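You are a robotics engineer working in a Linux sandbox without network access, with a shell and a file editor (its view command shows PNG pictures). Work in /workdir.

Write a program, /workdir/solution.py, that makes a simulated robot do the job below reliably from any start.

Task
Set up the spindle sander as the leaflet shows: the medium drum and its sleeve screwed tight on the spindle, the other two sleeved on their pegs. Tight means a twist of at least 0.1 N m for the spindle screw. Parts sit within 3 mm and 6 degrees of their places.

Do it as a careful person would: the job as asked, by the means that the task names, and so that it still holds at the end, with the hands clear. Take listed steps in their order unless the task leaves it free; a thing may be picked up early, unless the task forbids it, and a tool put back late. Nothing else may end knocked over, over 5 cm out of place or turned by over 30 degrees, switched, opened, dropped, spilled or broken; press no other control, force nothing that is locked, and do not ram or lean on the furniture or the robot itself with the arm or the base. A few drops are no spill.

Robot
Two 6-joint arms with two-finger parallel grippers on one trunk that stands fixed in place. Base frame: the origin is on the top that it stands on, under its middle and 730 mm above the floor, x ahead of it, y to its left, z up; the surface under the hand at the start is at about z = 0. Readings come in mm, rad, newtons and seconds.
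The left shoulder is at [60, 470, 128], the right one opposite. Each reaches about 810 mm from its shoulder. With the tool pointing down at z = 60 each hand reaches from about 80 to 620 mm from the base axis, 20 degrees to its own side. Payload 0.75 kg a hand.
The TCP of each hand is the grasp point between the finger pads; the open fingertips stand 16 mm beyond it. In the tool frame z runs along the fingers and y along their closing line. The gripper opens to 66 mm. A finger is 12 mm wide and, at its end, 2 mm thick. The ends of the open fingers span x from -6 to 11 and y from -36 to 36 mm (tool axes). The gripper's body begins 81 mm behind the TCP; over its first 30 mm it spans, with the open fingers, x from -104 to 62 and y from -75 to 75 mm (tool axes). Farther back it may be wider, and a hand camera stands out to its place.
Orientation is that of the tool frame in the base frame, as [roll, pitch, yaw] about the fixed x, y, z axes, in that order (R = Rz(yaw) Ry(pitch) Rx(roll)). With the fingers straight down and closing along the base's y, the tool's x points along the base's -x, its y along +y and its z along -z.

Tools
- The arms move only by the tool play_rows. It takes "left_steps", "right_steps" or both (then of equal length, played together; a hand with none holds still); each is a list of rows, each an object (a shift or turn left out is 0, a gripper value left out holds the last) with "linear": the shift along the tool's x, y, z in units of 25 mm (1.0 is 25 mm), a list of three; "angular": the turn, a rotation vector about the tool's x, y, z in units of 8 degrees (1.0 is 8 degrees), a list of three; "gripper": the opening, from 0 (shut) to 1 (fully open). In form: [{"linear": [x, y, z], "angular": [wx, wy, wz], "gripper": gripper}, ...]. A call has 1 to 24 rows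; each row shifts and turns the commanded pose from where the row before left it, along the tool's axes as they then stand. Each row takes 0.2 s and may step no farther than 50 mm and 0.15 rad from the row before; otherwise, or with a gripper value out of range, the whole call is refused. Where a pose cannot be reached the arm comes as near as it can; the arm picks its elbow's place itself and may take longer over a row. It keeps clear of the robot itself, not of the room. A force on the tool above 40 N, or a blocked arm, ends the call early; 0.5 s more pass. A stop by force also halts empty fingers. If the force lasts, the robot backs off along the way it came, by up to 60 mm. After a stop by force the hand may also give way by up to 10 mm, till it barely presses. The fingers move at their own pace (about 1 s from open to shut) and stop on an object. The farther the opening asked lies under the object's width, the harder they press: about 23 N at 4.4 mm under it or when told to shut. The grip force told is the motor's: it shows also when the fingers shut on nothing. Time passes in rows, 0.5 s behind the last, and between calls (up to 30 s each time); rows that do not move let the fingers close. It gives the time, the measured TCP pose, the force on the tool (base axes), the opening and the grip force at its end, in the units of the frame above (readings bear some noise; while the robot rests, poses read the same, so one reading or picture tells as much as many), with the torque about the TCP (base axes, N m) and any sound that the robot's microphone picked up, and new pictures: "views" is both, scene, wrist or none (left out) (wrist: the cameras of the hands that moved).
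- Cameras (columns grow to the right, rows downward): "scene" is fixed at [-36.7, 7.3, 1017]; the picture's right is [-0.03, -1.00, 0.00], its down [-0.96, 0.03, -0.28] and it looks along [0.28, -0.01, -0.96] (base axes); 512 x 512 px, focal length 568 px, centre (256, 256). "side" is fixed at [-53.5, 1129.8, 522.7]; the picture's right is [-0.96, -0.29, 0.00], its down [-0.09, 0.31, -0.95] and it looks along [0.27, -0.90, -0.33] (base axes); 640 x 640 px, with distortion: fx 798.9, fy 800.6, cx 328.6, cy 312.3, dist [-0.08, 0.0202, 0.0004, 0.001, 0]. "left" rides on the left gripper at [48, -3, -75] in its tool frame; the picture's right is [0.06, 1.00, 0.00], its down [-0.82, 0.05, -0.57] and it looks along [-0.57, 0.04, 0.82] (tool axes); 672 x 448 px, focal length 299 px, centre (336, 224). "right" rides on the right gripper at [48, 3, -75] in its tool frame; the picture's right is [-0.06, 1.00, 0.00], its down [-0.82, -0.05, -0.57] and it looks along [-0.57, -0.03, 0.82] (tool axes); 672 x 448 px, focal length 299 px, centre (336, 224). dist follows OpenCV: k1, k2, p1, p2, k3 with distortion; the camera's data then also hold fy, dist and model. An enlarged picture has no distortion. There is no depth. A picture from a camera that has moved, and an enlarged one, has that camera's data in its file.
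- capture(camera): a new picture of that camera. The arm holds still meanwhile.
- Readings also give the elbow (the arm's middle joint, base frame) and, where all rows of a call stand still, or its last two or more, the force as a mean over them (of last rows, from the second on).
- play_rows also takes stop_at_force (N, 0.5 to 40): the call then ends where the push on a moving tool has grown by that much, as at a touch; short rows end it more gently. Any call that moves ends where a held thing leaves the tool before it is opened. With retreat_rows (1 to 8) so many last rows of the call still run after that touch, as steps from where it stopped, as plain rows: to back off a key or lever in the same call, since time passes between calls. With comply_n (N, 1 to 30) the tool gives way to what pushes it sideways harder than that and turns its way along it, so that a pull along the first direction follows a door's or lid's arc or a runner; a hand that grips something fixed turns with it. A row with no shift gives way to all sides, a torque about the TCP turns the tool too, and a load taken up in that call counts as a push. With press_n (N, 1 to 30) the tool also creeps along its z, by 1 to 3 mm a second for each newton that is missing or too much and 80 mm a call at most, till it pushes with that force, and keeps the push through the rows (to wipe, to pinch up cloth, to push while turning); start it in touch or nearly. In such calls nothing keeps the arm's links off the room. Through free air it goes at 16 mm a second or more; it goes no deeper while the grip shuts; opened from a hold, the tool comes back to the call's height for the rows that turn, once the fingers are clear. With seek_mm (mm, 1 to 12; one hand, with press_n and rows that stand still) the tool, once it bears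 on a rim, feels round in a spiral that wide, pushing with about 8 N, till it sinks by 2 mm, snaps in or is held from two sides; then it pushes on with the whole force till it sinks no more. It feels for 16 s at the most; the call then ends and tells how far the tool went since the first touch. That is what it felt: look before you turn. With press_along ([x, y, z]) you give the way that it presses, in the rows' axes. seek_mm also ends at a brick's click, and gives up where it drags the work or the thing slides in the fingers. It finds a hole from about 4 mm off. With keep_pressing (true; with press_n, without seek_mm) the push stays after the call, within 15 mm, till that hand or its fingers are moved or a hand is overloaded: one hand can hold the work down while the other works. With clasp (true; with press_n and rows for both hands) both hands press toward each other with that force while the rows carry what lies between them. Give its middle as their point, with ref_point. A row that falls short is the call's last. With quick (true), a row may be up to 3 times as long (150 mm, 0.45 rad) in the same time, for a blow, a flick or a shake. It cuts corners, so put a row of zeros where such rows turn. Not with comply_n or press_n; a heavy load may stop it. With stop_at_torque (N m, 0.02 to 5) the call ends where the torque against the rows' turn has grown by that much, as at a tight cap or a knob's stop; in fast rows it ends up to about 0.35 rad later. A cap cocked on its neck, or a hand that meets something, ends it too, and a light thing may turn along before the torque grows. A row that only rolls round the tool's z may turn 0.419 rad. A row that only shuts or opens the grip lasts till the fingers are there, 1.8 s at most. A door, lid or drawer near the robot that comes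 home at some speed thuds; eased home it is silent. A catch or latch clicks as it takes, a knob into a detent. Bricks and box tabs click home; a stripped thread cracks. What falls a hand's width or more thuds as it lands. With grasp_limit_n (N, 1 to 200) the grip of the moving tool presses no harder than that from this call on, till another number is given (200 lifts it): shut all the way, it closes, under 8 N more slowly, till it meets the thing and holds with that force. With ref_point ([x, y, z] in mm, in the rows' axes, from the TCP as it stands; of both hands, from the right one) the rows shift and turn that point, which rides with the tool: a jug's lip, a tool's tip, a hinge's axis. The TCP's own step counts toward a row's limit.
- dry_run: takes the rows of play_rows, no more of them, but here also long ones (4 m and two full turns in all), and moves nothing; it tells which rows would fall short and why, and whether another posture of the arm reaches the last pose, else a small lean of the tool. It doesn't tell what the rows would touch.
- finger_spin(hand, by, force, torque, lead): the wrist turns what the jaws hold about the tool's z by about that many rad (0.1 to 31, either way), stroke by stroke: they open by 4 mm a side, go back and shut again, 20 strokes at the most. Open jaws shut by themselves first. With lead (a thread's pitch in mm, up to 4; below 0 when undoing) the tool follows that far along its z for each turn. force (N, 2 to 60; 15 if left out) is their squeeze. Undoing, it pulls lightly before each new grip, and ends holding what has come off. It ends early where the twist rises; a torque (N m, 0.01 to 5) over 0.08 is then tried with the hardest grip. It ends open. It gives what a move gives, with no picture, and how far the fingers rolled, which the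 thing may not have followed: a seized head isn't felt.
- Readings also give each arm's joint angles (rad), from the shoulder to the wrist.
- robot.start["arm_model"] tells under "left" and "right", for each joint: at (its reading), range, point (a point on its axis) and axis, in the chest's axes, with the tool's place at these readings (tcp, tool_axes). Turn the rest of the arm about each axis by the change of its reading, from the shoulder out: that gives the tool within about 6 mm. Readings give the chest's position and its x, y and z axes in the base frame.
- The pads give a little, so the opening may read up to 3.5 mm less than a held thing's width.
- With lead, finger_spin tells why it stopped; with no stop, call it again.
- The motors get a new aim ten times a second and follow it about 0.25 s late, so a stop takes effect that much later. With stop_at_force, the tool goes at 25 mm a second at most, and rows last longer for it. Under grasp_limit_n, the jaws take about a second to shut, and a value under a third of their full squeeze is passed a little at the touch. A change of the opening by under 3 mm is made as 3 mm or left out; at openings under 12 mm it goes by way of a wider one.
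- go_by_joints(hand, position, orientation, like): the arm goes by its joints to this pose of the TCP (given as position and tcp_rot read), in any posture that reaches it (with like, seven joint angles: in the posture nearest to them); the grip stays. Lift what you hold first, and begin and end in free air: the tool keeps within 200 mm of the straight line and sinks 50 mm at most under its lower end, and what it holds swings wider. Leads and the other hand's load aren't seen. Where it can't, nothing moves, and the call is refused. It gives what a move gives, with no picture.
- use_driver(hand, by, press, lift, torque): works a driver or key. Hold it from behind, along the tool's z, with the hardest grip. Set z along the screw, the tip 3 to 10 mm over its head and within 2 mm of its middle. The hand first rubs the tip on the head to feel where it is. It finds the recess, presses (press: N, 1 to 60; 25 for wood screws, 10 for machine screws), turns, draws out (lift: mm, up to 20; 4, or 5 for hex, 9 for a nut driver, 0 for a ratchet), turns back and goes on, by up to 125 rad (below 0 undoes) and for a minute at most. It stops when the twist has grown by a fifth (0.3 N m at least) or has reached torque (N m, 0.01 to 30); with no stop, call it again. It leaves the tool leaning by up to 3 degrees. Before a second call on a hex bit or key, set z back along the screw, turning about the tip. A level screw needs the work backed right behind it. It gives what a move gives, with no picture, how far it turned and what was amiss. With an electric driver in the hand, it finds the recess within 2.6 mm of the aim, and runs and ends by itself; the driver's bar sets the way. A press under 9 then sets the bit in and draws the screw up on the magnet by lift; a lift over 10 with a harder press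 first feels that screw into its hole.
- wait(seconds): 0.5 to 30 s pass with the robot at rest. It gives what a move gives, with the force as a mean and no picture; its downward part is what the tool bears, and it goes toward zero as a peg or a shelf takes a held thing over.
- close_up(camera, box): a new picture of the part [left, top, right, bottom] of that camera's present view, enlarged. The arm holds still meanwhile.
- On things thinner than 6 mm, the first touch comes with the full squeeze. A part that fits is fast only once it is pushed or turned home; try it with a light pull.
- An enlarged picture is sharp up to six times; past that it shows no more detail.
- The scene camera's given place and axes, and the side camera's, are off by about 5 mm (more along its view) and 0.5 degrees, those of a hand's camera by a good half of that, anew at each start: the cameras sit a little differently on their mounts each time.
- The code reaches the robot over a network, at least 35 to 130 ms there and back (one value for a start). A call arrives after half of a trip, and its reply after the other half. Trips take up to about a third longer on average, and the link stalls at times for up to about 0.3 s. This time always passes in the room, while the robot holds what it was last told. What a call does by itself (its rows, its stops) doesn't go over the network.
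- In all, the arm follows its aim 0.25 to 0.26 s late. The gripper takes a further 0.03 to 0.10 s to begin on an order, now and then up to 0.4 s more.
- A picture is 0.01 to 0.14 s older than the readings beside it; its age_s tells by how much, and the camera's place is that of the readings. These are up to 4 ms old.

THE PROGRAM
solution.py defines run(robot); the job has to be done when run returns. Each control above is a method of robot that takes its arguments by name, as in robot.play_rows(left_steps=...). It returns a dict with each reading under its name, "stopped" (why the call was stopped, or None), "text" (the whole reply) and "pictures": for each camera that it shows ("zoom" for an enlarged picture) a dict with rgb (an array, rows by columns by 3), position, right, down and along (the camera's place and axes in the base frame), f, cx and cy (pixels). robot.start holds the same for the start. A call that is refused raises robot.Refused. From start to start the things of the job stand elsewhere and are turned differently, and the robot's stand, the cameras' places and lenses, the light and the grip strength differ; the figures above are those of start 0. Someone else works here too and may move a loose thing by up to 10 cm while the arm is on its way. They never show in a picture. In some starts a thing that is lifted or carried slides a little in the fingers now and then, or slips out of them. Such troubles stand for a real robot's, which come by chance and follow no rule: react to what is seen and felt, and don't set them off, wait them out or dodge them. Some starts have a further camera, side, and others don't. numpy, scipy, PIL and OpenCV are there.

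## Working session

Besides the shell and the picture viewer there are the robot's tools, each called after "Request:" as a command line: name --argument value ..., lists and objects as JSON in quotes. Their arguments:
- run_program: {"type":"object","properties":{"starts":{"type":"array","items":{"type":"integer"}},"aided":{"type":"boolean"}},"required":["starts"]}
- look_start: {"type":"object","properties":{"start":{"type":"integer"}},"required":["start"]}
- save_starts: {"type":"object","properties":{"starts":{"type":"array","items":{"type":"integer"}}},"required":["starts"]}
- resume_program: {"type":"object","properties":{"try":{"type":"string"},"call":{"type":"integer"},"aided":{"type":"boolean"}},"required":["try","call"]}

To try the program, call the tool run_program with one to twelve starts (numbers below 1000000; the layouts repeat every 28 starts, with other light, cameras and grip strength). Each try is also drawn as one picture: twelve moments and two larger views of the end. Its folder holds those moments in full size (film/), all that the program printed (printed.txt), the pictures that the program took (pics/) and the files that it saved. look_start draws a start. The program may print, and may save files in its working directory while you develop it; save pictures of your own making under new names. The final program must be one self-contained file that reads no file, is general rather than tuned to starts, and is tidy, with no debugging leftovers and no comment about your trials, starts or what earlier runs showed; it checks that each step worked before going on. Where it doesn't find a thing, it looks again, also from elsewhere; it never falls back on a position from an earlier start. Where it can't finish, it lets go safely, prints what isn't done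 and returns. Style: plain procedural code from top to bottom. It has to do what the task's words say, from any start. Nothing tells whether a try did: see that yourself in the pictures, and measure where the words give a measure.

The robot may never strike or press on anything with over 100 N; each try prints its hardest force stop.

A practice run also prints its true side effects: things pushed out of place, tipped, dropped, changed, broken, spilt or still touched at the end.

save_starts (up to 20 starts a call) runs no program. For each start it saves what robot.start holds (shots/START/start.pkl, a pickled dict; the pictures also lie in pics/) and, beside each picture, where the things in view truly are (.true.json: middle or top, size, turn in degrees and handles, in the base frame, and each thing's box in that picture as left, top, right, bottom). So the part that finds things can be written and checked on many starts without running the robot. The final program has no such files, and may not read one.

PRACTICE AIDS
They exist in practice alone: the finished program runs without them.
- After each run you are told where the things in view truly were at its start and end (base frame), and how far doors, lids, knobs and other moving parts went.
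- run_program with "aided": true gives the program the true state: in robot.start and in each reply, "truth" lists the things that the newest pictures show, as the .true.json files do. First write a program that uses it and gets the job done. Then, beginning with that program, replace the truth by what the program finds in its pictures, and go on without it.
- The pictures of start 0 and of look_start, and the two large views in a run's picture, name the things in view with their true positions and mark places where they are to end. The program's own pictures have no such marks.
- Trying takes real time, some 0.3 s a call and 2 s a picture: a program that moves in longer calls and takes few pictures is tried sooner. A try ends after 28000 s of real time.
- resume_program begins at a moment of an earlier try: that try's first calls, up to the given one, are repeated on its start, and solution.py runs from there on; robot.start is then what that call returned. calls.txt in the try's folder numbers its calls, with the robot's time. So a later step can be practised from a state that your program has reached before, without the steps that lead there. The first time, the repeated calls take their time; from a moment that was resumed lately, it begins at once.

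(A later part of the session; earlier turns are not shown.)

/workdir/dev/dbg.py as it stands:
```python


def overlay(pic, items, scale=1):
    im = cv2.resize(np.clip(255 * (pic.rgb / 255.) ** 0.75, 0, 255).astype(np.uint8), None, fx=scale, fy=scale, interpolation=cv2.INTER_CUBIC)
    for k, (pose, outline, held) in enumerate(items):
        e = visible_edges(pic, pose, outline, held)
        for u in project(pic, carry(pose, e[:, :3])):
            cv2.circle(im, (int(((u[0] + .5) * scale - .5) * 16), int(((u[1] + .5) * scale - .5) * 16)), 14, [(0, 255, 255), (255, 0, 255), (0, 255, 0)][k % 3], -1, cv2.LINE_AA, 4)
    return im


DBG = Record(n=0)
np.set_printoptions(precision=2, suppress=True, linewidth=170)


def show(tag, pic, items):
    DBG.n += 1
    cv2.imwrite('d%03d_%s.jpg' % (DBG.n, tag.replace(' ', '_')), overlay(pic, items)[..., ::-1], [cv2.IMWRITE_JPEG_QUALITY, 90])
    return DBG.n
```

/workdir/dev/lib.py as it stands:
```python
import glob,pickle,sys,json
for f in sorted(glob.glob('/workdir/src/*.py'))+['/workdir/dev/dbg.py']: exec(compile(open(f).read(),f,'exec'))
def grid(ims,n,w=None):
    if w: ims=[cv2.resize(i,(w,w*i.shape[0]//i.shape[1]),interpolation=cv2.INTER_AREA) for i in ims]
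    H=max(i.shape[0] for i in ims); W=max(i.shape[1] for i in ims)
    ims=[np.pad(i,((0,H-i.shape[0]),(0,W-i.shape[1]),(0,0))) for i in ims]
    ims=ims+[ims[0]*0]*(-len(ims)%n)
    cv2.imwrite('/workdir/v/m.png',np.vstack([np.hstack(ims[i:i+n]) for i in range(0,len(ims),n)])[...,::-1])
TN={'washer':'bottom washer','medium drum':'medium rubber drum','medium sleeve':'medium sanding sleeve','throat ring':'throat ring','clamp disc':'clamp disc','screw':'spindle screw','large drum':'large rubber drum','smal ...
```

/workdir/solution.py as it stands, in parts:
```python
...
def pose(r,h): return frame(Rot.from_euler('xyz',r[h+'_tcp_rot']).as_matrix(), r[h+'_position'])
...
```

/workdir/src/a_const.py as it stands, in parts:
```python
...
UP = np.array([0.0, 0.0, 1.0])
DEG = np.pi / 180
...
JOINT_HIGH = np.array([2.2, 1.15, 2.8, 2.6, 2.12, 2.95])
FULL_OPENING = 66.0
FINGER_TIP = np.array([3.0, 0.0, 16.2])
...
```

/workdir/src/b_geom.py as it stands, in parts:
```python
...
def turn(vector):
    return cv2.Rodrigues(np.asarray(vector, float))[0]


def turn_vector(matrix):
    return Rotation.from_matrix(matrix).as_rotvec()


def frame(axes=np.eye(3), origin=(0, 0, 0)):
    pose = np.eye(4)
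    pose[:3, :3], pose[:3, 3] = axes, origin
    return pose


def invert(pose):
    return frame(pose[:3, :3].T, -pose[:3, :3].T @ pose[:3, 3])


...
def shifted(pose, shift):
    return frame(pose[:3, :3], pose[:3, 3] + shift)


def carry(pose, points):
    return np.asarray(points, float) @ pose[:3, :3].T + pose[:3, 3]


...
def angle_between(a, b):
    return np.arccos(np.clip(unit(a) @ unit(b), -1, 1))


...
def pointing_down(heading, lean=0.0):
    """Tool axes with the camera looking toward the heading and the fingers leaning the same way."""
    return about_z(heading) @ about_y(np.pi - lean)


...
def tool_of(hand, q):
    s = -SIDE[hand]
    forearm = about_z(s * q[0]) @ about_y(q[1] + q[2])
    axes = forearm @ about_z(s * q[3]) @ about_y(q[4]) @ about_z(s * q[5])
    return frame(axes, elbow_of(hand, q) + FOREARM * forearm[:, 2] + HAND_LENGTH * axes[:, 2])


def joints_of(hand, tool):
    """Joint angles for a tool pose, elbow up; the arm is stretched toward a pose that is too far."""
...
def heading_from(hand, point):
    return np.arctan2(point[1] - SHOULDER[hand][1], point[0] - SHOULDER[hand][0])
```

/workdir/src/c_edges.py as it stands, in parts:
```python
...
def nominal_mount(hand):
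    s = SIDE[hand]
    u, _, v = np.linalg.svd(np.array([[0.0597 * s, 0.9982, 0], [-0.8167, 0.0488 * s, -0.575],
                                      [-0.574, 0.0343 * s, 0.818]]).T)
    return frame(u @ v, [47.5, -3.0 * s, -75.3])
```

View /workdir/start0/pics/000_scene.png

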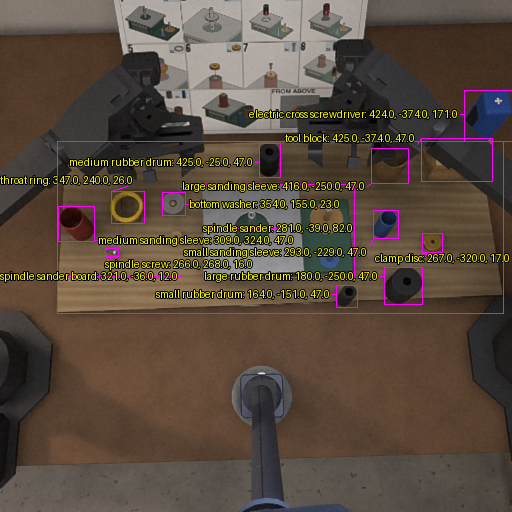

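View /workdir/start0/pics/000_side.png

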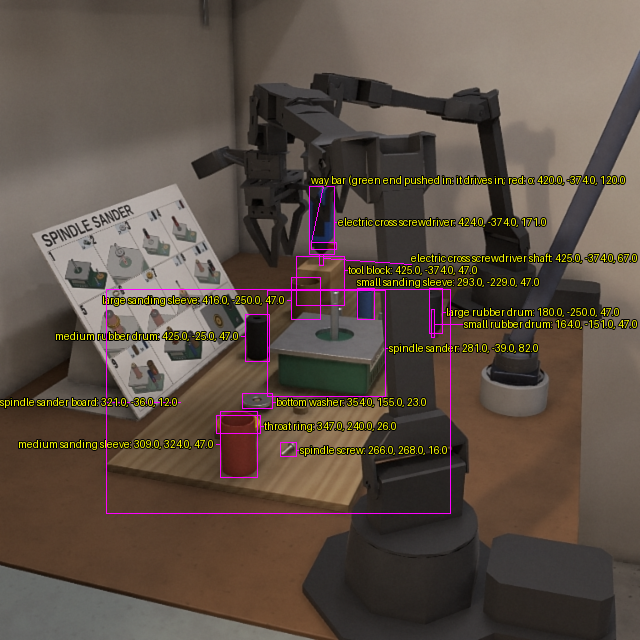

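```bash
cd /workdir && cat tab.py && python3 tab.py | head -40; cat dev/e3.py; cat dev/g4.py; cat dev/g6.py; cat shots/0/pics/*scene*.true.json | head -c 3500; ls runs runs/*
```

```text
import json,glob,pickle,numpy as np
short={'spindle sander':'san','bottom washer':'wash','medium rubber drum':'mD','medium sanding sleeve':'mS','small rubber drum':'sD','small sanding sleeve':'sS','large rubber drum':'lD','large sanding sleeve':'lS','throat ring':'ring','clamp disc':'disc','spindle screw':'scr','spindle sander board':'board','electric cross screwdriver':'drv','tool block':'blk'}
def truth(i,root='shots'):
    T={}
    for f in glob.glob(f'{root}/{i}/pics/*.true.json'):
        for t in json.load(open(f))['things']: T[t['name']]=t
    return T
if __name__=='__main__':
  for i in range(28):
    T=truth(i); s=pickle.load(open(f'shots/{i}/start.pkl','rb'))
    o=[]
    for n,k in short.items():
        if n in T:
            t=T[n]; c=[int(x) for x in t['centre']]
            e=f"{k}{c[0]},{c[1]},{c[2]}"
            if k in('san','board','drv','scr') or t.get('tilt',0)>5: e+=f"y{int(t['yaw'])}"
            if t.get('tilt',0)>5: e+=f"T{t['tilt']}"
            o.append(e)
        else: o.append(k+'?')
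    print(i,' '.join(o), [n for n in T if n not in short and 'way bar' not in n and 'shaft' not in n])
    p=s['pictures']['scene']
    print('    cam',p['position'],p['along'].round(2),p['f'],'side' in s['pictures'],'L',s['left_position'],'R',s['right_position'], [t['now'] for n,t in T.items() if 'way bar' in n])
0 san281,-39,82y-89 wash354,155,23 mD425,-25,47 mS309,324,47 sD164,-151,47 sS293,-229,47 lD180,-250,47 lS416,-250,47 ring347,240,26 disc267,-320,17 scr266,268,16y11T81 board321,-36,12y-89 drv424,-374,171y-89 blk425,-374,47 []
    cam [ -36.7    7.3 1017. ] [ 0.28 -0.01 -0.96] 568.3 True L [321.5, 146.4, 249.7] R [328.2, -127.3, 250.1] [5.0]
1 san179,50,80y-80 wash358,212,23 mD342,46,47 mS234,245,47 sD164,-136,47 sS283,-169,47 lD234,-257,47 lS357,-213,47 ring354,297,26 disc421,18,17 scr410,339,16y-92T81 board322,22,12y-90 drv419,-318,171y-90 blk420,-318,47 ['spindle sander leaflet']
    cam [-239.6   15.7 1319.2] [ 0.38  0.01 -0.93] 703.4 True L [298.8, 190.3, 283.6] R [285.8, -30.4, 249.1] [5.0]
2 san208,17,80y96 wash368,205,23 mD288,362,47 mS533,383,21y-87T90 sD478,116,47 sS274,-272,47 lD466,-74,47 lS451,13,47 ring356,289,26 disc369,-177,17 scr212,220,16y129T81 board348,13,12y-85 drv474,-318,171y-85 blk475,-318,47 []
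    cam [-8.0000e-01  1.7000e+00  1.1356e+03] [ 0.26 -0.04 -0.96] 429.4 True L [346.3, 342.8, 252.2] R [300.2, -469.8, 324.1] [5.0]
3 san227,38,82y-105 wash393,162,23 mD484,331,47 mS463,-9,47 sD370,-353,47 sS337,-158,47 lD442,-134,47 lS470,-237,47 ring391,247,26 disc231,-207,17 scr472,-77,16y20T81 board351,-26,12y-92 drv436,-370,171y-92 blk437,-370,47 []
    cam [ 298.   167.9 1418.3] [-0.03 -0.1  -0.99] 674.3 True L [324.7, 138.6, 250.5] R [340.3, -89.4, 249.5] [5.0]
4 san248,-7,80y10 wash398,193,23 mD265,207,47 mS506,361,47 sD457,113,47 sS281,-271,47 lD485,10,47 lS413,-218,47 ring394,278,26 disc224,-224,17 scr506,218,16y3T81 board362,3,12y-90 drv459,-337,171y-90 blk460,-337,47 []
    cam [  28.2   52.2 1035.6] [ 0.25  0.02 -0.97] 565.6 True L [350.4, 346.3, 310.2] R [286.6, -26.5, 249.6] [5.0]
5 san296,-50,82y-90 wash370,143,23 mD448,207,47 mS433,43,47 sD131,-75,13y-89T90 sS206,-228,47 lD470,-140,47 lS331,-300,47 ring364,228,26 disc469,-257,17 scr234,138,16y-113T81 board336,-47,12y-90 drv437,-386,171y-90 blk? ['spindle sander leaflet']
    cam [  92.3 -148.1 1029.3] [ 0.27  0.13 -0.95] 512.4 True L [307.3, 175.1, 250.2] R [336.2, -103.4, 248.6] [5.0]
6 san184,66,82y70T6 wash360,187,23 mD431,151,47 mS440,45,47 sD228,-177,47 sS299,-267,47 lD427,-86,47 lS338,-339,47 ring354,272,26 disc179,-244,17 scr455,364,16y61T81 board327,-2,12y-90 drv430,-342,171y-90 blk? ['spindle sander leaflet']
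    cam [ -59.7   21.4 1076.5] [ 0.29 -0.01 -0.96] 588.7 True L [333.6, 295.9, 297.2] R [284.6, -37.2, 249.2] [5.0]
7 san291,53,82y-90 wash366,245,23 mD479,388,47 mS453,98,47 sD180,86,47 sS354,-286,47 lD447,-21,47 lS279,-182,47 ring361,330,26 disc459,-92,17 scr429,150,16y49T81 board331,55,12y-90 drv430,-284,171y-90 blk431,-285,47 []
    cam [ 206.5 -173.9 1130. ] [ 0.09  0.28 -0.96] 541.5 True L [342.0, 320.1, 250.9] R [300.4, -470.0, 324.2] [5.0]
8 san343,-47,82y-89 wash414,146,23 mD315,231,47 mS498,34,47 sD301,-339,47 sS175,-201,15y91T90 lD467,-218,47 lS386,-371,47 ring408,231,26 disc440,-299,17 scr534,-38,16y4T81 board383,-44,12y-89 drv487,-382,171y-89 blk488,-383,47 []
    cam [ 557.7  115.3 1365.3] [-0.18 -0.09 -0.98] 679.8 True L [319.2, 152.0, 249.5] R [319.7, -148.0, 249.6] [5.0]
9 san298,33,82y-90 wash373,225,23 mD320,384,47 mS425,48,47 sD140,-46,13y90T90 sS262,-213,47 lD444,-79,47 lS466,-174,47 ring368,310,26 disc344,-157,17 scr508,350,4y-69T81 board? drv437,-305,171y-90 blk438,-305,47 []
    cam [  23.7   81.6 1088.6] [ 0.22 -0.07 -0.97] 383.2 True L [319.4, 376.2, 332.0] R [300.5, -470.3, 324.1] [5.0]
10 san229,40,79y-157 wash423,176,23 mD466,-77,47 mS462,361,47 sD532,-68,47 sS405,-309,47 lD487,98,47 lS407,-236,47 ring418,261,26 disc225,-141,15y-168T46 scr363,305,16y156T81 board388,-14,12y-90 drv487,-354,171y-90 blk? ['spindle sander leaflet']
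    cam [ 167.3   -7.4 1045.7] [ 0.13  0.   -0.99] 563.4 True L [268.9, 231.4, 328.0] R [284.5, -37.2, 249.9] [5.0]
11 san220,-119,80y21 wash350,100,23 mD422,264,47 mS434,-64,47 sD281,-339,47 sS170,-298,47 lD430,-325,47 lS346,-324,47 ring342,185,26 disc271,-398,17 scr298,125,16y-161T81 board322,-91,12y-88 drv432,-427,171y-88 blk? ['spindle sander leaflet']
    cam [-98.1 -74.1 994.6] [ 0.36  0.04 -0.93] 537.7 True L [334.7, 112.7, 249.8] R [304.1, -180.0, 275.3] [5.0]
12 san326,-31,82y-90 wash402,161,23 mD266,170,47 mS476,39,47 sD397,-267,47 sS307,-241,47 lD253,-308,47 lS483,-188,47 ring398,246,26 disc326,-333,17 scr340,288,16y-168T81 board366,-29,12y-90 drv463,-369,171y-90 blk464,-370,47 []
    cam [ 522.8   18.6 1044.1] [-0.29 -0.06 -0.96] 569.0 True L [306.2, 177.4, 250.8] R [272.0, -95.6, 278.4] [5.0]
13 san216,-83,80y95 wash409,149,23 mD530,281,47 mS467,77,47 sD503,-1,47 sS218,-285,47 lD439,-139,47 lS317,-341,47 ring409,234,26 disc360,-268,17 scr406,-53,16y-135T81 board362,-39,12y-94 drv439,-384,171y-94 blk440,-384,47 []
    cam [-151.7  195.1 1336.6] [ 0.39 -0.13 -0.91] 703.4 True L [307.6, 174.1, 251.7] R [337.4, -99.4, 249.7] [5.0]
14 san343,-83,82y-90 wash420,109,23 mD520,-66,47 mS504,286,47 sD348,-266,47 sS265,-267,47 lD304,-338,47 lS450,-299,47 ring415,194,26 disc218,-149,14y-115T37 scr333,141,16y-89T81 board383,-81,12y-90 drv480,-422,171y-90 blk481,-422,47 []
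    cam [ 579.6 -413.9 1312.1] [-0.17  0.3  -0.94] 703.4 True L [274.9, 87.5, 271.3] R [312.9, -163.0, 250.8] [5.0]
15 san183,51,80y-90 wash350,193,23 mD410,63,47 mS212,239,47 sD316,-79,47 sS190,-256,47 lD405,-200,47 lS265,-259,47 ring344,278,26 disc208,-163,17 scr305,348,16y18T81 board316,2,12y-90 drv417,-337,171y-90 blk? ['spindle sander leaflet']
    cam [ -72.6  210.1 1413. ] [ 0.27 -0.14 -0.95] 703.4 True L [329.9, 257.0, 252.4] R [346.0, -63.3, 249.5] [5.0]
16 san189,-46,80y-85 wash349,113,23 mD396,288,47 mS450,91,47 sD163,-231,47 sS341,-267,47 lD440,-282,47 lS423,-45,47 ring342,198,26 disc352,-410,17 scr414,-217,16y1T81 board318,-78,12y-89 drv424,-415,171y-89 blk425,-415,47 []
    cam [ 491.7  170.1 1022.4] [-0.23 -0.22 -0.95] 543.3 True L [332.5, 118.7, 250.3] R [318.1, -151.9, 250.3] [5.0]
17 san351,30,82y-90 wash426,222,23 mD319,326,47 mS516,62,47 sD184,-7,13y-90T90 sS399,-315,47 lD421,-147,47 lS312,-230,47 ring420,307,26 disc226,-142,14y-79T37 scr490,268,16y123T81 board391,32,12y-90 drv490,-307,171y-90 blk491,-308,47 []
    cam [  31.4   32.4 1376. ] [ 0.24  0.   -0.97] 703.4 True L [330.4, 256.1, 250.4] R [286.5, -21.1, 248.6] [5.0]
18 san249,-44,82y129 wash400,167,23 mD499,121,47 mS407,347,47 sD214,-235,47 sS445,19,47 lD307,-316,47 lS496,-228,47 ring394,252,26 disc482,-86,17 scr432,-87,16y-85T81 board368,-24,12y-89 drv471,-362,171y-89 blk472,-362,47 []
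    cam [ 479.6   16.2 1412.5] [-0.16 -0.02 -0.99] 703.4 True L [346.6, 67.6, 250.0] R [299.3, -188.7, 286.2] [5.0]
19 san253,-100,80y-4 wash374,152,23 mD282,122,47 mS367,78,47 sD370,-233,47 sS454,-80,47 lD475,50,47 lS448,-164,47 ring370,238,26 disc297,-280,17 scr285,69,16y83T81 board337,-37,12y-91 drv433,-378,171y-91 blk434,-378,47 []
    cam [-211.6  -29.7 1279.5] [ 0.39  0.03 -0.92] 703.4 True L [324.3, 140.1, 250.3] R [321.7, -143.4, 250.7] [5.0]
def run(robot):
    b=Bot(robot); shots=[]
    tr={t['name']:t for t in robot.start['truth']}
    X=frame(np.array([[0,1,0],[-.82,0,-.57],[-.57,0,.82]]).T,[48,0,-75])
    def px(p,X):
        v=inv(cam(p))@np.append(X,1); return v[:2]/v[2]*p['f']+[p['cx'],p['cy']],v[2]
    def zoom(c,u,half,name):
        H,W=448,672; hw=half*W/H
        u=np.clip(u,[hw,half],[W-hw,H-half])
        z=robot.close_up(camera=c,box=[int(u[0]-hw),int(u[1]-half),int(u[0]+hw),int(u[1]+half)])['pictures']['zoom']
        shots.append((c,name,z,b.last,b.cmd.get(c)))
    b.go('right',frame(down(0),[200,-470,330]),step=45)
    def view(h,name,c,size,yaw,lean,back,up):
        c=np.array(c,float); d=np.array([np.cos(np.radians(yaw)),np.sin(np.radians(yaw)),0])
        T=frame(down(yaw,lean),c-d*back+[0,0,up])
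        U=b.cmd[h].copy(); U[2,3]=220; b.go(h,U,step=45); U=T.copy(); U[2,3]=220; b.go(h,U,step=45)
        r=b.go(h,T,views='wrist'); p=r['pictures'][h]; shots.append((h,name+' full',p,r,T))
        u,z=px(p,c); zoom(h,u,max(38,size*299/z*.5+25),name)
    c=lambda n:tr[n]['centre']
    view('left','screw',c('spindle screw'),24,-60,0,0,45)
    view('left','screw',c('spindle screw'),24,-100,25,25,45)
    view('left','washer',c('bottom washer'),43,-60,25,25,50)
    view('left','ring',c('throat ring'),60,-60,25,35,70)
    view('left','mS',np.add(c('medium sanding sleeve'),[0,0,35]),43,-30,20,20,40)
    view('left','spindle',[280,13,152],20,-60,20,20,30)
    for g in (1,.75,.5,.25,0):
        r=b.go('left',frame(down(-60),[290,0,230]),g=g); r=b.go('left',frame(down(-60),[290,0,230]),g=g,views='wrist'); shots.append(('left','fing',r['pictures']['left'],r,None)); print(r['left_grip_width'])
        zoom('left',np.array([336,200]),90,'fingz')
    b.go('left',frame(down(0),[250,470,330]),step=45,g=1)
    view('right','disc',c('clamp disc'),34,30,0,0,45)
    view('right','sD',np.add(c('small rubber drum'),[0,0,35]),25,70,20,20,40)
    view('right','sS',np.add(c('small sanding sleeve'),[0,0,35]),30,50,20,20,40)
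    view('right','lD',np.add(c('large rubber drum'),[0,0,35]),51,60,20,20,45)
    view('right','peg',[314,-125,75],30,60,20,20,50)
    view('right','lS',np.add(c('large sanding sleeve'),[0,0,35]),56,50,10,10,45)
    b.go('right',frame(down(50),[300,-250,230]),step=45)
    pickle.dump((tr,shots),open('shots.pkl','wb'))
from ef import *
tr,sh=pickle.load(open('/workdir/runs/007_start0/shots.pkl','rb'))
f=[s for s in sh if s[1] in('fing','fingz')][:8]
def nominal(h):
    s=1 if h=='left' else -1
    al=np.array([-.5735,.0345*s,.8183]); ri=np.array([.06*s,1,0]); ri-=al*(ri@al); ri/=np.linalg.norm(ri)
    return frame(np.array([ri,np.cross(al,ri),al]).T,[47.5,-3*s,-75.3])
X=nominal('left'); print(X, inv(pose(f[0][3],'left'))@cam(f[0][2]))
def tri(obs):
    def res(x): return np.concatenate([proj(f[i][2],tf(inv(X),[x[0],s*(f[i][3]['left_grip_width']/2+x[1])+x[3],x[2]]))-np.array(u)/1.25 for i,s,u in obs])
    r=least_squares(res,[0,0,10,0]); print(r.x,np.abs(r.fun).max()); return r.x
A=tri([(1,-1,(113,148)),(5,-1,(269,156)),(5,1,(579,175)),(7,-1,(346,161)),(7,1,(504,171))])
B=tri([(1,-1,(126,232)),(5,-1,(274,235)),(5,1,(565,255)),(7,-1,(345,240)),(7,1,(495,250))])
def fingers(w,g):
    E=[]
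    for s in(-1,1):
        P=lambda x,y,z:[x,s*(w/2+y),z]
        E+=[line(P(g[0],g[1],g[2]),P(g[3],g[4],g[5]),8),line(P(g[3],g[4],g[5]),P(g[3]+g[6],g[4]+g[7],g[5]-35),14),line(P(g[0]+g[11],g[8],g[2]),P(g[0]+g[11]+g[9],g[8]+g[10],g[2]-30),12)]
    return np.vstack(E)
g=np.array([A[0],A[1],A[2],B[0],B[1],B[2],-3,0,2,5,14,0]); x=np.r_[0,A[3],0,0,0,0]
for rng in (25,15,10,5,3,2):
    obs=[]
    for s in f:
        p=s[2]; w=s[3]['left_grip_width']; u,n,ok_,b=find(p,inv(X)@mov(x),fingers(w,g),rng if p['f']>400 else max(2,rng/2)); obs.append((p,w,u,n,ok_))
    def res(y): return np.r_[np.concatenate([((proj(p,tf(inv(X)@mov(np.r_[0,y[12],0,y[13],0,y[14]]),fingers(w,y)[:,:3]))-u)*n).sum(1)[k] for p,w,u,n,k in obs]),(y[[0,2,3,5]]-[A[0],A[2],B[0],B[2]])*3,y[11]*10]
    r=least_squares(res,np.r_[g,x[1],x[3],x[5]],loss='cauchy',f_scale=rng/5); g=r.x[:12]; x=np.r_[0,r.x[12],0,r.x[13],0,r.x[14]]; print(g,x[1],np.degrees(x[3:]),np.median(np.abs(r.fun)))
cv2.imwrite('../v/m.png',np.hstack([draw(f[i][2],inv(X)@mov(x),fingers(f[i][3]['left_grip_width'],g)) for i in(0,5)])[...,::-1])
D={h:[] for h in SH}
for i in range(28):
    s=pickle.load(open(f'/workdir/shots/{i}/start.pkl','rb'))
    for h in SH:
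        p=s['pictures'][h]; Xh=nominal(h); y=np.zeros(6); E=fingers(66,g)
        for rng in(16,10,6,3,2):
            u,n,k,b=find(p,inv(Xh)@mov(y),E,rng)
            r=least_squares(lambda y:np.r_[((proj(p,tf(inv(Xh)@mov(y),E[:,:3]))-u)*n).sum(1)[k],y[3:]/.005*.3,y[:3]/3*.3],y,loss='cauchy',f_scale=rng/5,x_scale=[1,1,1,.01,.01,.01]); y=r.x
        if (np.abs(r.fun)<.5).sum()>55: D[h].append(np.r_[tf(mov(y),[0,0,16])-[0,0,16],np.degrees(y[3:])])
for h in D: print(h,len(D[h]),np.mean(D[h],0),np.std(D[h],0))
from lib import *
tr,sh=pickle.load(open('/workdir/runs/007_start0/shots.pkl','rb'))
N={'washer':'washer','ring':'throat ring','disc':'clamp disc','sD':'small drum','sS':'small sleeve','lD':'large drum','lS':'large sleeve'}
ims=[]
for i,(h,n,raw,r,T) in enumerate(sh):
    if n not in N: continue
    name=N[n]; p=PARTS[name]; full=as_picture(sh[i-1][2]); mask_fingers(full,nominal_mount(h),66)
    P=frame(origin=np.array(tr[TN[name]]['centre'])-[0,0,p.h/2]); M=invert(full.view)@P
    out=lambda e:part_edges(name,e)
    M=slide_outline(full,variants(M,np.array([0,0,p.h/2]),(.94,.97,1,1.03,1.06)),out,30)
    M,s,c=fit_outline(full,M,out,[10,10,10,.1,.1,.01])
    pic=as_picture(raw); mask_fingers(pic,nominal_mount(h),66)
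    M,s2,c2=fit_outline(pic,M,out,[10,10,10,.1,.1,.01],(8,6,4,3,2))
    # radial profile of edge strength on the top plane and mouth
    a=np.linspace(0,2*np.pi,180); rs=np.arange(1,p.r+2,.05)
    pts=np.stack([rs[None]*np.cos(a)[:,None],rs[None]*np.sin(a)[:,None],np.full((180,len(rs)),p.h)],-1)
    v=sample(pic.image,project(pic,carry(M,pts))); g=np.median(np.linalg.norm(v[:,4:]-v[:,:-4],axis=2),0)
    pk=[(round(float(rs[k+2]),2),round(float(g[k]),1)) for k in range(3,len(g)-3) if g[k]==g[k-3:k+4].max() and g[k]>2.5]
    print(name,round(s,2),round(s2,2),c2,'top-plane edges',pk)
    ims.append(overlay(pic,[(M,out,True)]))
grid(ims[:6],3,600)
{"time_s": 0.0, "things": [{"name": "spindle sander", "centre": [281.0, -39.0, 82.0], "size": [265.0, 160.0, 140.0], "yaw": -89.0, "tilt": 0, "foot_top_z": [12.0, 152.0], "box": [203, 184, 354, 277]}, {"name": "bottom washer", "centre": [354.0, 155.0, 23.0], "size": [43.0, 43.0, 5.0], "yaw": -89.0, "tilt": 0, "foot_top_z": [20.0, 25.0], "box": [162, 192, 185, 215]}, {"name": "medium rubber drum", "centre": [425.0, -25.0, 47.0], "size": [38.0, 38.0, 70.0], "yaw": 12.0, "tilt": 0, "foot_top_z": [12.0, 82.0], "box": [259, 143, 280, 177]}, {"name": "medium sanding sleeve", "centre": [309.0, 324.0, 47.0], "size": [43.0, 43.0, 69.0], "yaw": -42.0, "tilt": 0, "foot_top_z": [12.0, 81.0], "box": [58, 206, 94, 241]}, {"name": "small rubber drum", "centre": [164.0, -151.0, 47.0], "size": [25.0, 25.0, 70.0], "yaw": 176.0, "tilt": 0, "foot_top_z": [12.0, 82.0], "box": [336, 285, 357, 307]}, {"name": "small sanding sleeve", "centre": [293.0, -229.0, 47.0], "size": [30.0, 30.0, 69.0], "yaw": 69.0, "tilt": 0, "foot_top_z": [12.0, 81.0], "box": [373, 210, 398, 238]}, {"name": "large rubber drum", "centre": [180.0, -250.0, 47.0], "size": [51.0, 51.0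, 70.0], "yaw": 97.0, "tilt": 0, "foot_top_z": [12.0, 82.0], "box": [384, 267, 422, 304]}, {"name": "large sanding sleeve", "centre": [416.0, -250.0, 47.0], "size": [56.0, 56.0, 69.0], "yaw": -121.0, "tilt": 0, "foot_top_z": [12.0, 81.0], "box": [371, 148, 408, 183]}, {"name": "throat ring", "centre": [347.0, 240.0, 26.0], "size": [60.0, 60.0, 8.0], "yaw": -89.0, "tilt": 0, "foot_top_z": [22.0, 30.0], "box": [111, 191, 144, 223]}, {"name": "clamp disc", "centre": [267.0, -320.0, 17.0], "size": [34.0, 34.0, 9.0], "yaw": 31.0, "tilt": 0, "foot_top_z": [12.0, 21.0], "box": [422, 233, 442, 252]}, {"name": "spindle screw", "centre": [266.0, 268.0, 16.0], "size": [11.0, 11.0, 24.0], "yaw": 11.0, "tilt": 81, "foot_top_z": [8.0, 24.0], "box": [105, 248, 118, 256]}, {"name": "spindle sander board", "centre": [321.0, -36.0, 12.0], "size": [800.0, 320.0, 24.0], "yaw": -89.0, "tilt": 0, "foot_top_z": [0.0, 24.0], "box": [57, 141, 503, 313]}, {"name": "electric cross screwdriver", "centre": [424.0, -374.0, 171.0], "size": [42.0, 42.0, 134.0], "yaw": -89.0, "tilt": 0, "foot_top_z": [104.0, 238.0], "box": [464, 90, 512, 141]}, {"name": "way bar (green end pushed in: it drives in; red: o", "centre": [420.0, -374.0, 120.0], "moves": "slides", "axis": [-1.0, -0.01, -0.01], "now": 5.0, "shut_open": [-5.0, 5.0]}, {"name": "electric cross screwdriver shaft", "centre": [425.0, -374.0, 67.0], "moves": "turns", "axis": [-0.01, 0.0, 1.0], "pivot": [425.0, -374.0, 18.0], "now": -0.0, "shut_open": [0.0, 360.0]}, {"name": "tool block", "centre": [425.0, -374.0, 47.0], "size": [105.0, 70.0, 70.0], "yaw": -89.0, "tilt": 0, "foot_top_z": [12.0, 82.0], "box": [421, 138, 492, 181]}]}runs:
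003_start2
004_start0
005_start0
005_start5
006_start0
007_start0

runs/003_start2:
calls.txt
film
film.png
pics
printed.txt
solution.py

runs/004_start0:
calls.txt
film
film.png
log.pkl
pics
printed.txt
solution.py

runs/005_start0:
calls.txt
film
film.png
pics
printed.txt
shots.pkl
solution.py

runs/005_start5:
calls.txt
film
film.png
pics
printed.txt
shots.pkl
solution.py

runs/006_start0:
calls.txt
film
film.png
pics
printed.txt
solution.py

runs/007_start0:
calls.txt
film
film.png
pics
printed.txt
shots.pkl
solution.pyException ignored on flushing sys.stdout:
BrokenPipeError: [Errno 32] Broken pipe
```

```bash
cd /workdir && ls runs/003_start2/pics runs/004_start0/pics | head -50; cat runs/003_start2/solution.py | head -40; python3 tab.py | tail -16
```

```text
runs/003_start2/pics:
000_left.json
000_left.png
000_right.json
000_right.png
000_scene.json
000_scene.png
000_side.json
000_side.png
001_zoom.json
001_zoom.png
002_zoom.json
002_zoom.png
003_zoom.json
003_zoom.png
004_zoom.json
004_zoom.png
005_zoom.json
005_zoom.png
006_zoom.json
006_zoom.png
007_zoom.json
007_zoom.png

runs/004_start0/pics:
000_left.json
000_left.png
000_right.json
000_right.png
000_scene.json
000_scene.png
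000_side.json
000_side.png
047_left.json
047_left.png
048_left.json
048_left.png
049_left.json
049_left.png
051_left.json
051_left.png
052_left.json
052_left.png
054_left.json
054_left.png
055_left.json
055_left.png
056_left.json
056_left.png
056_scene.json
import numpy as np, cv2
def run(robot):
    r=robot.close_up(camera='scene',box=[130,40,310,190])
    print(r['text'])
    z=r['pictures']['zoom']; print({k:(v.shape if k=='rgb' else v) for k,v in z.items()})
    r=robot.close_up(camera='scene',box=[135,55,225,120])
    r=robot.close_up(camera='scene',box=[220,45,310,120])
    r=robot.close_up(camera='scene',box=[140,110,230,185])
    r=robot.close_up(camera='scene',box=[220,100,310,180])
    r=robot.close_up(camera='scene',box=[180,240,310,370])
    r=robot.close_up(camera='scene',box=[100,220,200,320])
    print(dir(robot))
20 san389,21,82y-179 wash391,175,23 mD510,333,47 mS433,333,47 sD361,-320,47 sS223,-254,47 lD327,-105,47 lS443,-226,47 ring385,260,26 disc218,-108,17 scr489,175,16y26T81 board358,-15,12y-89 drv461,-353,171y-89 blk? ['spindle sander leaflet']
    cam [ 489.5  262.3 1003.8] [-0.11 -0.22 -0.97] 549.5 True L [314.4, 161.9, 250.8] R [339.7, -91.9, 250.4] [5.0]
21 san162,-67,79y-105T7 wash366,107,23 mD289,159,47 mS440,240,47 sD387,-119,47 sS367,-359,47 lD407,-182,47 lS319,-287,47 ring360,192,26 disc212,-282,17 scr459,-88,16y-47T81 board333,-84,12y-89 drv437,-422,171y-89 blk438,-423,47 []
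    cam [ -12.9  -39.5 1028.1] [ 0.25 -0.   -0.97] 589.6 True L [341.3, 89.9, 249.9] R [302.0, -183.6, 252.0] [5.0]
22 san286,-36,82y-89 wash356,158,23 mD523,319,19y91T90 mS263,245,47 sD123,-126,13y-89T90 sS338,-241,47 lD248,-322,47 lS412,-254,47 ring349,243,26 disc175,-264,17 scr233,191,16y-87T81 board326,-33,12y-89 drv433,-370,171y-89 blk? ['spindle sander leaflet']
    cam [-138.9  202.9 1350.7] [ 0.34 -0.18 -0.92] 587.3 True L [304.0, 182.0, 296.1] R [341.6, -83.1, 248.6] [5.0]
23 san217,-97,82y73T6 wash395,204,23 mD298,196,47 mS375,385,47 sD458,51,47 sS397,-319,47 lD423,121,47 lS421,-220,47 ring389,289,26 disc466,-6,17 scr350,85,16y15T81 board364,14,12y-89 drv468,-324,171y-89 blk470,-324,47 []
    cam [-158.2   70.8 1350.3] [ 0.34 -0.02 -0.94] 703.4 True L [299.0, 190.9, 297.5] R [339.5, -93.7, 249.5] [5.0]
24 san325,-75,82y-87 wash389,121,23 mD288,216,47 mS503,241,47 sD355,-328,47 sS510,-47,47 lD388,-417,47 lS479,-216,47 ring379,206,26 disc283,-342,17 scr214,-15,16y-136T81 board365,-70,12y-87 drv484,-404,171y-87 blk485,-404,47 []
    cam [ 445.9  -46.1 1060.5] [-0.14 -0.03 -0.99] 434.6 True L [283.1, 56.7, 272.5] R [295.2, -193.7, 272.8] [5.0]
25 san221,-29,82y109 wash393,198,23 mD378,380,47 mS505,363,47 sD432,-78,47 sS570,-266,15y-92T90 lD445,59,47 lS419,-175,47 ring390,283,26 disc331,-294,17 scr522,-60,4y24T81 board355,9,12y-91 drv448,-333,171y-91 blk449,-333,47 []
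    cam [ 482.6   39.  1114.2] [-0.15  0.06 -0.99] 531.1 True L [284.4, 210.7, 294.3] R [337.3, -98.9, 250.2] [5.0]
26 san212,-246,82y108 wash372,177,23 mD450,342,47 mS311,128,47 sD375,31,47 sS454,3,47 lD380,-163,47 lS463,-230,47 ring364,262,26 disc433,-54,17 scr294,230,16y144T81 board345,-14,12y-88 drv457,-350,171y-88 blk458,-350,47 []
    cam [-168.5   83.9 1351.6] [ 0.38 -0.08 -0.92] 615.6 True L [320.0, 149.5, 250.7] R [325.2, -136.1, 250.6] [5.0]
27 san228,-10,80y176 wash370,180,23 mD441,233,47 mS225,180,47 sD254,-278,47 sS379,-127,47 lD484,-228,47 lS423,3,47 ring357,264,26 disc299,-148,17 scr419,291,16y77T81 board352,-12,12y-85 drv482,-341,171y-85 blk483,-342,47 ['spindle sander leaflet']
    cam [ 393.6   54.5 1073.5] [-0.08 -0.07 -0.99] 482.7 True L [319.3, 152.1, 251.2] R [338.7, -95.5, 250.3] []
```

```bash
cd /workdir && cat m.py && python3 m.py 2 700 runs/003_start2/pics/002_zoom.png runs/003_start2/pics/003_zoom.png runs/003_start2/pics/004_zoom.png runs/003_start2/pics/005_zoom.png; ls runs/004_start0/pics | tail -20
```

```text
import sys,cv2,numpy as np
# usage: m.py ncols size files...
n=int(sys.argv[1]); w=int(sys.argv[2]); fs=sys.argv[3:]
ims=[cv2.imread(f) for f in fs]
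ims=[cv2.resize(i,(w,int(round(w*i.shape[0]/i.shape[1]))),interpolation=cv2.INTER_AREA if w<i.shape[1] else cv2.INTER_CUBIC) for i in ims]
for i,f in zip(ims,fs): cv2.putText(i,f.split('/')[-1][:-4],(3,14),0,0.5,(0,255,0),1)
rows=[]
for r in range(0,len(ims),n):
    g=ims[r:r+n]; h=max(i.shape[0] for i in g)
    g=[np.pad(i,((0,h-i.shape[0]),(0,0),(0,0))) for i in g]
    row=np.hstack(g); row=np.pad(row,((0,0),(0,n*w-row.shape[1]),(0,0))); rows.append(row)
cv2.imwrite('v/m.png',np.vstack(rows))
054_left.json
054_left.png
055_left.json
055_left.png
056_left.json
056_left.png
056_scene.json
056_scene.png
057_left.json
057_left.png
058_left.json
058_left.png
059_zoom.json
059_zoom.png
060_zoom.json
060_zoom.png
061_zoom.json
061_zoom.png
062_left.json
062_left.png
```

View /workdir/v/m.png

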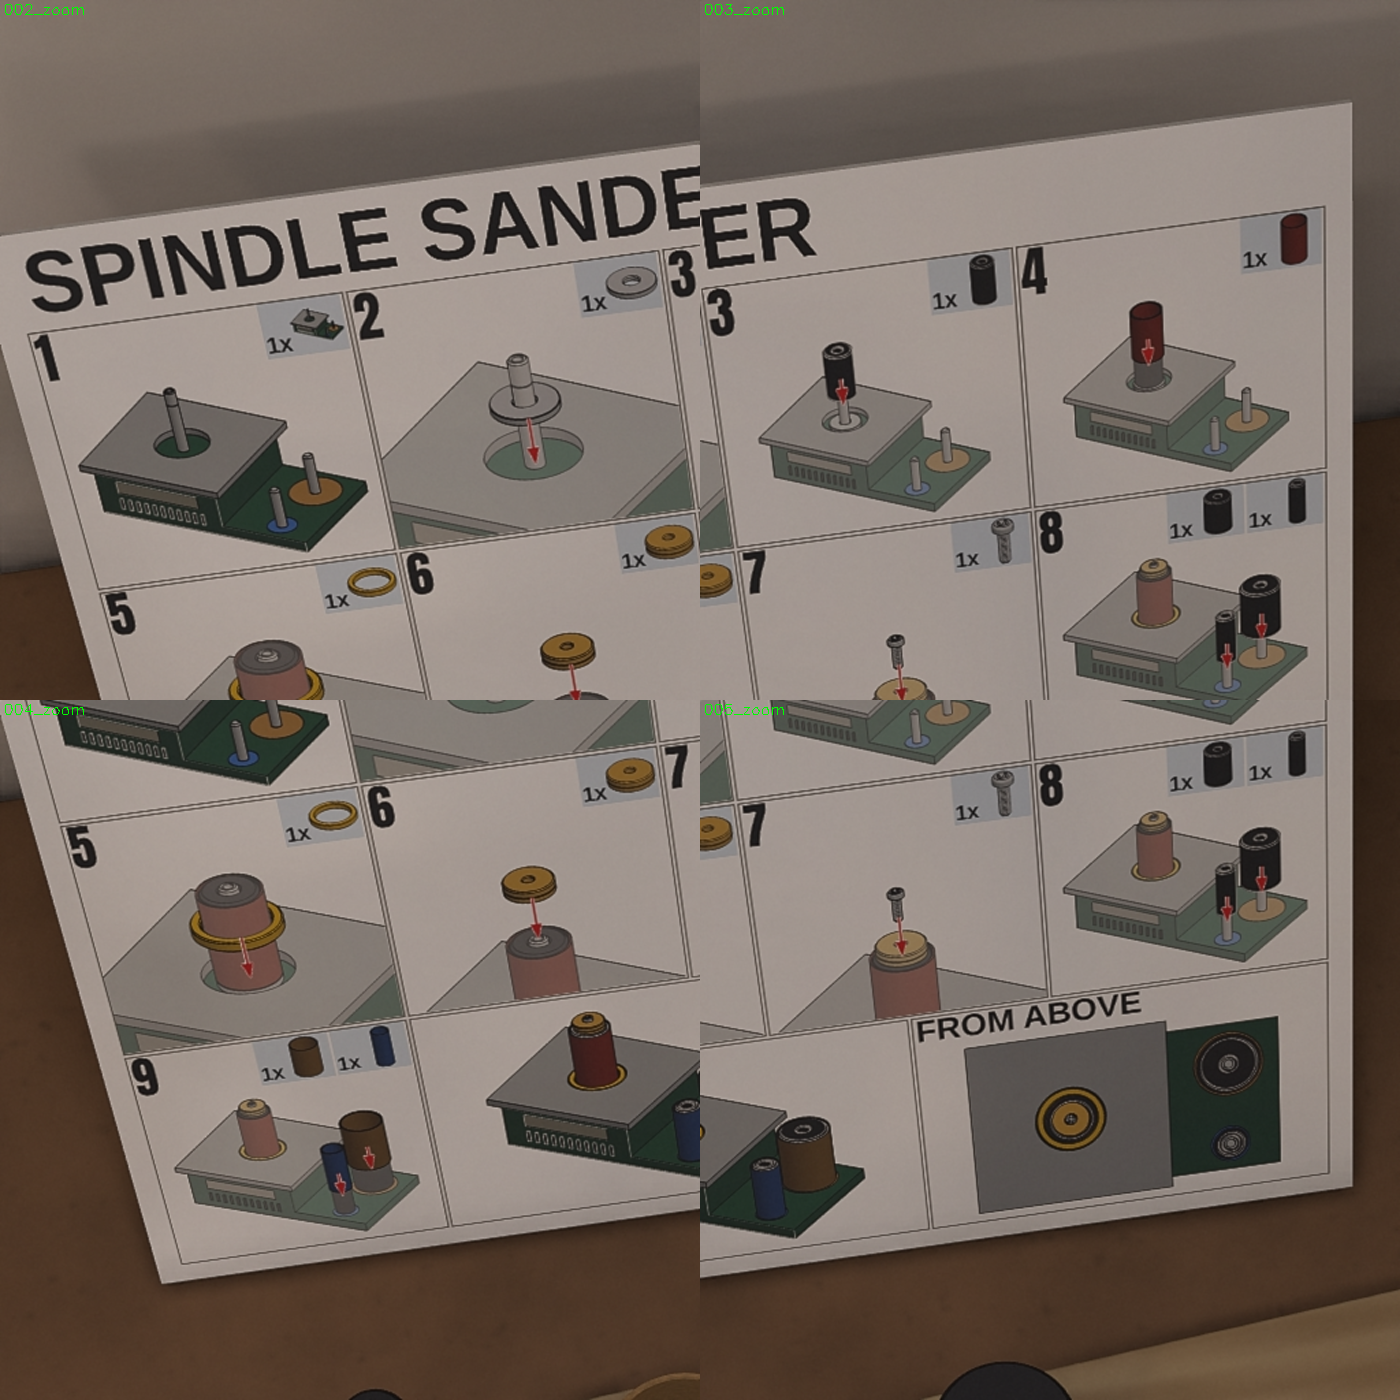

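```bash
cd /workdir/dev && cat e2.py | head -30; cat > g7.py <<'E'
from lib import *
np.set_printoptions(precision=1,suppress=True,linewidth=170)
L=pickle.load(open('/workdir/runs/004_start0/log.pkl','rb'))
print(type(L),len(L)); 
print(L[3][2]['text'])
prev=None
for h,T,r in L[:46]:
    q=np.delete(r[h+'_joint angles'],2); qc=joints_of(h,T)
    qp=joints_of(h,frame(Rotation.from_euler('xyz',r[h+'_tcp_rot']).as_matrix(),r[h+'_position']))
    if prev is not None: print(h[0],'dq',((q-prev)*1000).round().astype(int),'lag',((qc-q)*1000).round().astype(int),'pose-q',(qp-q)*1000)
    prev=q
E
python3 g7.py
```

```text
def run(robot):
    b=Bot(robot); h='left'
    b.go('right',frame(down(0),[200,-470,330]),step=45)
    T0=frame(down(-40),[280,60,230]); b.go(h,T0); q0=ik(h,T0)
    for j,a in enumerate([.004,.004,.004,.006,.006,.006]):
        o=[]
        for k in [1,2,3,4,5,4,3,2,1,0,-1,-2,-3,-2,-1,0]:
            q=q0.copy(); q[j]+=a*k; r=b.go(h,fk(h,q)); o.append((ik(h,pose(r,h))-q0)[j]*1000)
        print(j,a*1000,np.round(o,1))
    rng=np.random.default_rng(0)
    def rows(Ts):
        T=b.cmd[h]; o=[]
        for U in Ts:
            D=inv(T)@U; o.append({'linear':list(D[:3,3]/25),'angular':list(np.degrees(rotvec(D[:3,:3]))/8)}); T=U
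        b.cmd[h]=T; return robot.play_rows(left_steps=o)
    for name,seq in [('none',[0]),('fast',[1.6,-1.4,1.2,-1,.8,-.6,.4,0]),('slow',[1.5,1.5,-1.25,-1.25,1,1,-.75,-.75,.5,.5,0])]:
        for i in range(6):
            q=q0+rng.uniform(-.02,.02,6)
            r=rows([fk(h,q)]+[fk(h,q+s*np.array([.008,.012,-.012,.012,.012,.012])) for s in seq])
            print(name,r['t'],(ik(h,pose(r,h))-q)*1000,pose(r,h)[:3,3]-fk(h,q)[:3,3])
    for sp in (2,5,15):
        b.go(h,T0); print('descend',sp)
        for k in range(1,7):
            T=T0.copy(); T[2,3]-=8*k; r=b.go(h,T,step=sp); print((ik(h,pose(r,h))-ik(h,T))*1000,pose(r,h)[:3,3]-T[:3,3],r['left_wrist_force'])
    for i in range(3):
        r=b.go(h,T0@frame(Rz(i*.5)),views='wrist'); X=inv(pose(r,h))@cam(r['pictures'][h]); print(X[:3,3],X[:3,2]*100)
        r2=robot.capture(camera=h); X=inv(pose(r,h))@cam(r2['pictures'][h]); print(X[:3,3],X[:3,2]*100)
<class 'list'> 50Traceback (most recent call last):
  File "/workdir/dev/g7.py", line 5, in <module>
    print(L[3][2]['text'])
          ~~~~~~~^^^^^^^^
IndexError: only integers, slices (`:`), ellipsis (`...`), numpy.newaxis (`None`) and integer or boolean arrays are valid indices
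```

```bash
cd /workdir && cat > src/d_arm.py <<'E'


# ---------------------------------------------------------------- moving an arm

def new_arm(robot, hand):
    """An arm's state. Joint vectors are as read; offsets turn them into the true ones."""
    arm = Record(robot=robot, hand=hand, offsets=np.zeros(6), mount=nominal_mount(hand), sag=np.zeros(6),
                 way=np.zeros(6), held=None, grasp=None, stopped=None)
    take_readings(arm, robot.start)
    arm.aim = arm.q.copy()
    return arm


def take_readings(arm, reply):
    hand = arm.hand
    told = frame(Rotation.from_euler('xyz', reply[hand + '_tcp_rot']).as_matrix(), reply[hand + '_position'])
    arm.q = np.delete(reply[hand + '_joint angles'], 2)
    arm.q2 = joints_of(hand, told)  #DBG
    arm.t = reply['t']  #DBG
    arm.width = reply[hand + '_grip_width']
    arm.force = np.array(reply[hand + '_wrist_force'])
    arm.stopped = reply.get('stopped')


def tool_now(arm):
    return tool_of(arm.hand, arm.q + arm.offsets)


def rows_between(a, b):
    """Rows that take the commanded pose from a to b within the limits of a row."""
    step = invert(a) @ b
    spin = turn_vector(step[:3, :3])
    count = int(max(np.linalg.norm(step[:3, 3]) / 49, np.linalg.norm(spin) / 0.148)) + 1
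    return [{'linear': (turn(spin * i / count).T @ step[:3, 3] / count / 25).tolist(),
             'angular': (spin / count / DEG / 8).tolist()} for i in range(count)]


def follow(arm, path, free=True, opening=None, **options):
    """Moves through a list of true joint vectors, leading each joint by its friction.

    A move through free air also updates the estimate of how far each joint hangs off its aim.
    Returns whether the move ran to its end.
    """
    rows, before, moved = [], arm.q, np.zeros(6, bool)
    for q in np.array(path) - arm.offsets:
        going = np.abs(q - before) > 3e-4
        arm.way = np.where(going, np.sign(q - before), arm.way)
        moved |= going
        aim = np.where(moved, q + arm.sag + arm.way * FRICTION_LEAD, arm.aim)
        rows += rows_between(tool_of(arm.hand, arm.aim), tool_of(arm.hand, aim))
        arm.aim, before = aim, np.where(going, q, before)
    if opening is not None:
        rows[0]['gripper'] = float(np.clip(opening / FULL_OPENING, 0, 1))
    for first in range(0, len(rows), 24):
        take_readings(arm, arm.robot.play_rows(**{arm.hand + '_steps': rows[first:first + 24]}, **options))
        if arm.stopped:
            print('STOP', arm.t, arm.hand, arm.stopped)  #DBG
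            arm.aim, arm.way = arm.q + arm.sag, np.zeros(6)
            return False
    if free:
        arm.sag = np.where(moved, arm.aim - arm.q - arm.way * FRICTION_LEAD, arm.sag)
    return True


def eased(length, step):
    """Fractions of a way in steps of at most the given size, slower at both ends."""
    ramp = np.linspace(0, 1, int(1.35 * length / step) + 2)[1:]
    return ramp - 0.35 * np.sin(2 * np.pi * ramp) / (2 * np.pi)


def straight_path(hand, start, goal, step):
    spin, shift = turn_vector(start[:3, :3].T @ goal[:3, :3]), goal[:3, 3] - start[:3, 3]
    return [joints_of(hand, frame(start[:3, :3] @ turn(f * spin), start[:3, 3] + f * shift))
            for f in eased(max(np.linalg.norm(shift), 200 * np.linalg.norm(spin)), step)]


def joint_path(start, goal, step):
    length = np.linalg.norm((goal - start) * JOINT_SWEEP)
    return [start + f * (goal - start) for f in eased(length, step)]


def go_straight(arm, goal, step=20, **options):
    return follow(arm, straight_path(arm.hand, tool_now(arm), goal, step), **options)


def miss_of(arm, goal, point):
    """The way from a point of the tool to its place at the goal pose."""
    return carry(goal, point) - carry(tool_now(arm), point)


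def settle(arm, goal, point, axis, within):
    """Brings a point of the tool to its place across the axis, at last with the finer wrist joints alone."""
    across = np.eye(3) - np.outer(axis, axis)
    for attempt in range(10):
        miss = miss_of(arm, goal, point)
        tilt = angle_between(tool_now(arm)[:3, :3] @ goal[:3, :3].T @ axis, axis)
        q = arm.q + arm.offsets
        if DBG.verbose: print('  settle', attempt, miss, round(tilt / DEG, 2), arm.sag * 1000, arm.way, (arm.q2 - arm.q) * 1000)  #DBG
        if attempt < 3 and (np.linalg.norm(across @ miss) > 2 or abs(miss @ axis) > 1.5 or tilt > 0.8 * DEG):
            wanted = joints_of(arm.hand, goal)
            wanted = np.where(np.abs(wanted - q) > 0.0015, wanted, q)
        elif np.linalg.norm(across @ miss) > within:
            here = carry(tool_now(arm), point)
            slopes = across @ np.array([carry(tool_of(arm.hand, q + 1e-4 * np.eye(6)[j]), point) - here
                                        for j in (3, 4)]).T / 1e-4
            change = np.linalg.solve(slopes.T @ slopes + 30 ** 2 * np.eye(2), slopes.T @ miss)
            wanted = q + np.r_[0, 0, 0, np.clip(change, -0.02, 0.02) * (np.abs(change) > 8e-4), 0]
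        else:
            return True
        if not follow(arm, [wanted]):
            return False
    return True


def set_opening(arm, opening, **options):
    rows = [{'gripper': float(np.clip(opening / FULL_OPENING, 0, 1))}, {}, {}]
    take_readings(arm, arm.robot.play_rows(**{arm.hand + '_steps': rows}, **options))
E
python3 - <<'E'
import re
p='/workdir/src/a_const.py'; s=open(p).read()
s=s.replace("FULL_OPENING = 66.0","JOINT_SWEEP = np.array([500, 500, 400, 250, 250, 250])\nFRICTION_LEAD = np.array([0.004, 0.008, 0.008, 0.004, 0.004, 0.004])\nFULL_OPENING = 66.0")
open(p,'w').write(s)
p='/workdir/dev/dbg.py'; s=open(p).read()
s=s.replace("DBG = Record(n=0)","DBG = Record(n=0, verbose=False)\nimport builtins\n\n\ndef log(*a):\n    with open('log.txt', 'a') as f: builtins.print(*a, file=f)\n")
open(p,'w').write(s)
E
sed -i 's/if DBG.verbose: print(/if DBG.verbose: log(/' src/d_arm.py
cat > build.py <<'E'
# usage: build.py final | build.py [extra files]  -> solution.py
import sys,glob
src=''.join(open(f).read() for f in sorted(glob.glob('/workdir/src/*.py')))
if sys.argv[1:]==['final']:
    src=''.join(l for l in src.splitlines(True) if '#DBG' not in l)
else:
    src+=open('/workdir/dev/dbg.py').read()+''.join('\n\n'+open(f).read() for f in sys.argv[1:])
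compile(src,'solution.py','exec')
open('/workdir/solution.py','w').write(src); print(len(src.splitlines()),'lines')
E
cat > dev/x1.py <<'E'
def run(robot):
    DBG.verbose = True
    L, R = new_arm(robot, 'left'), new_arm(robot, 'right')
    follow(R, joint_path(R.q, joints_of('right', frame(pointing_down(0), [250, -470, 330])), 40))
    rng = np.random.default_rng(1); pt = np.array([3, 0, 60.])
    for k, (x, y) in enumerate([(280, 30), (200, 100), (330, 60), (250, 250)]):
        G = frame(pointing_down(heading_from('left', (x, y)) + rng.uniform(-1, 1)), [x, y, 190])
        follow(L, joint_path(L.q, joints_of('left', shifted(G, 40 * UP)), 40))
        log('target', k, miss_of(L, shifted(G, 40 * UP), pt), L.t)
        go_straight(L, G, 12); settle(L, G, pt, UP, 0.35)
        G = shifted(G, [*rng.uniform(-1.2, 1.2, 2), 0]); log(' small'); settle(L, G, pt, UP, 0.35)
        for i in range(4):
            G = shifted(G, -3 * UP); go_straight(L, G, 3); log(' down', miss_of(L, G, pt), L.force, L.sag * 1000)
        G = shifted(G, 30 * UP); go_straight(L, G, 10); log(' up', miss_of(L, G, pt), L.force)
    log(robot.wait(seconds=.5)['text']); log(robot.capture(camera='left')['text'])
E
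python3 build.py dev/x1.py
```

```text
590 lines
```

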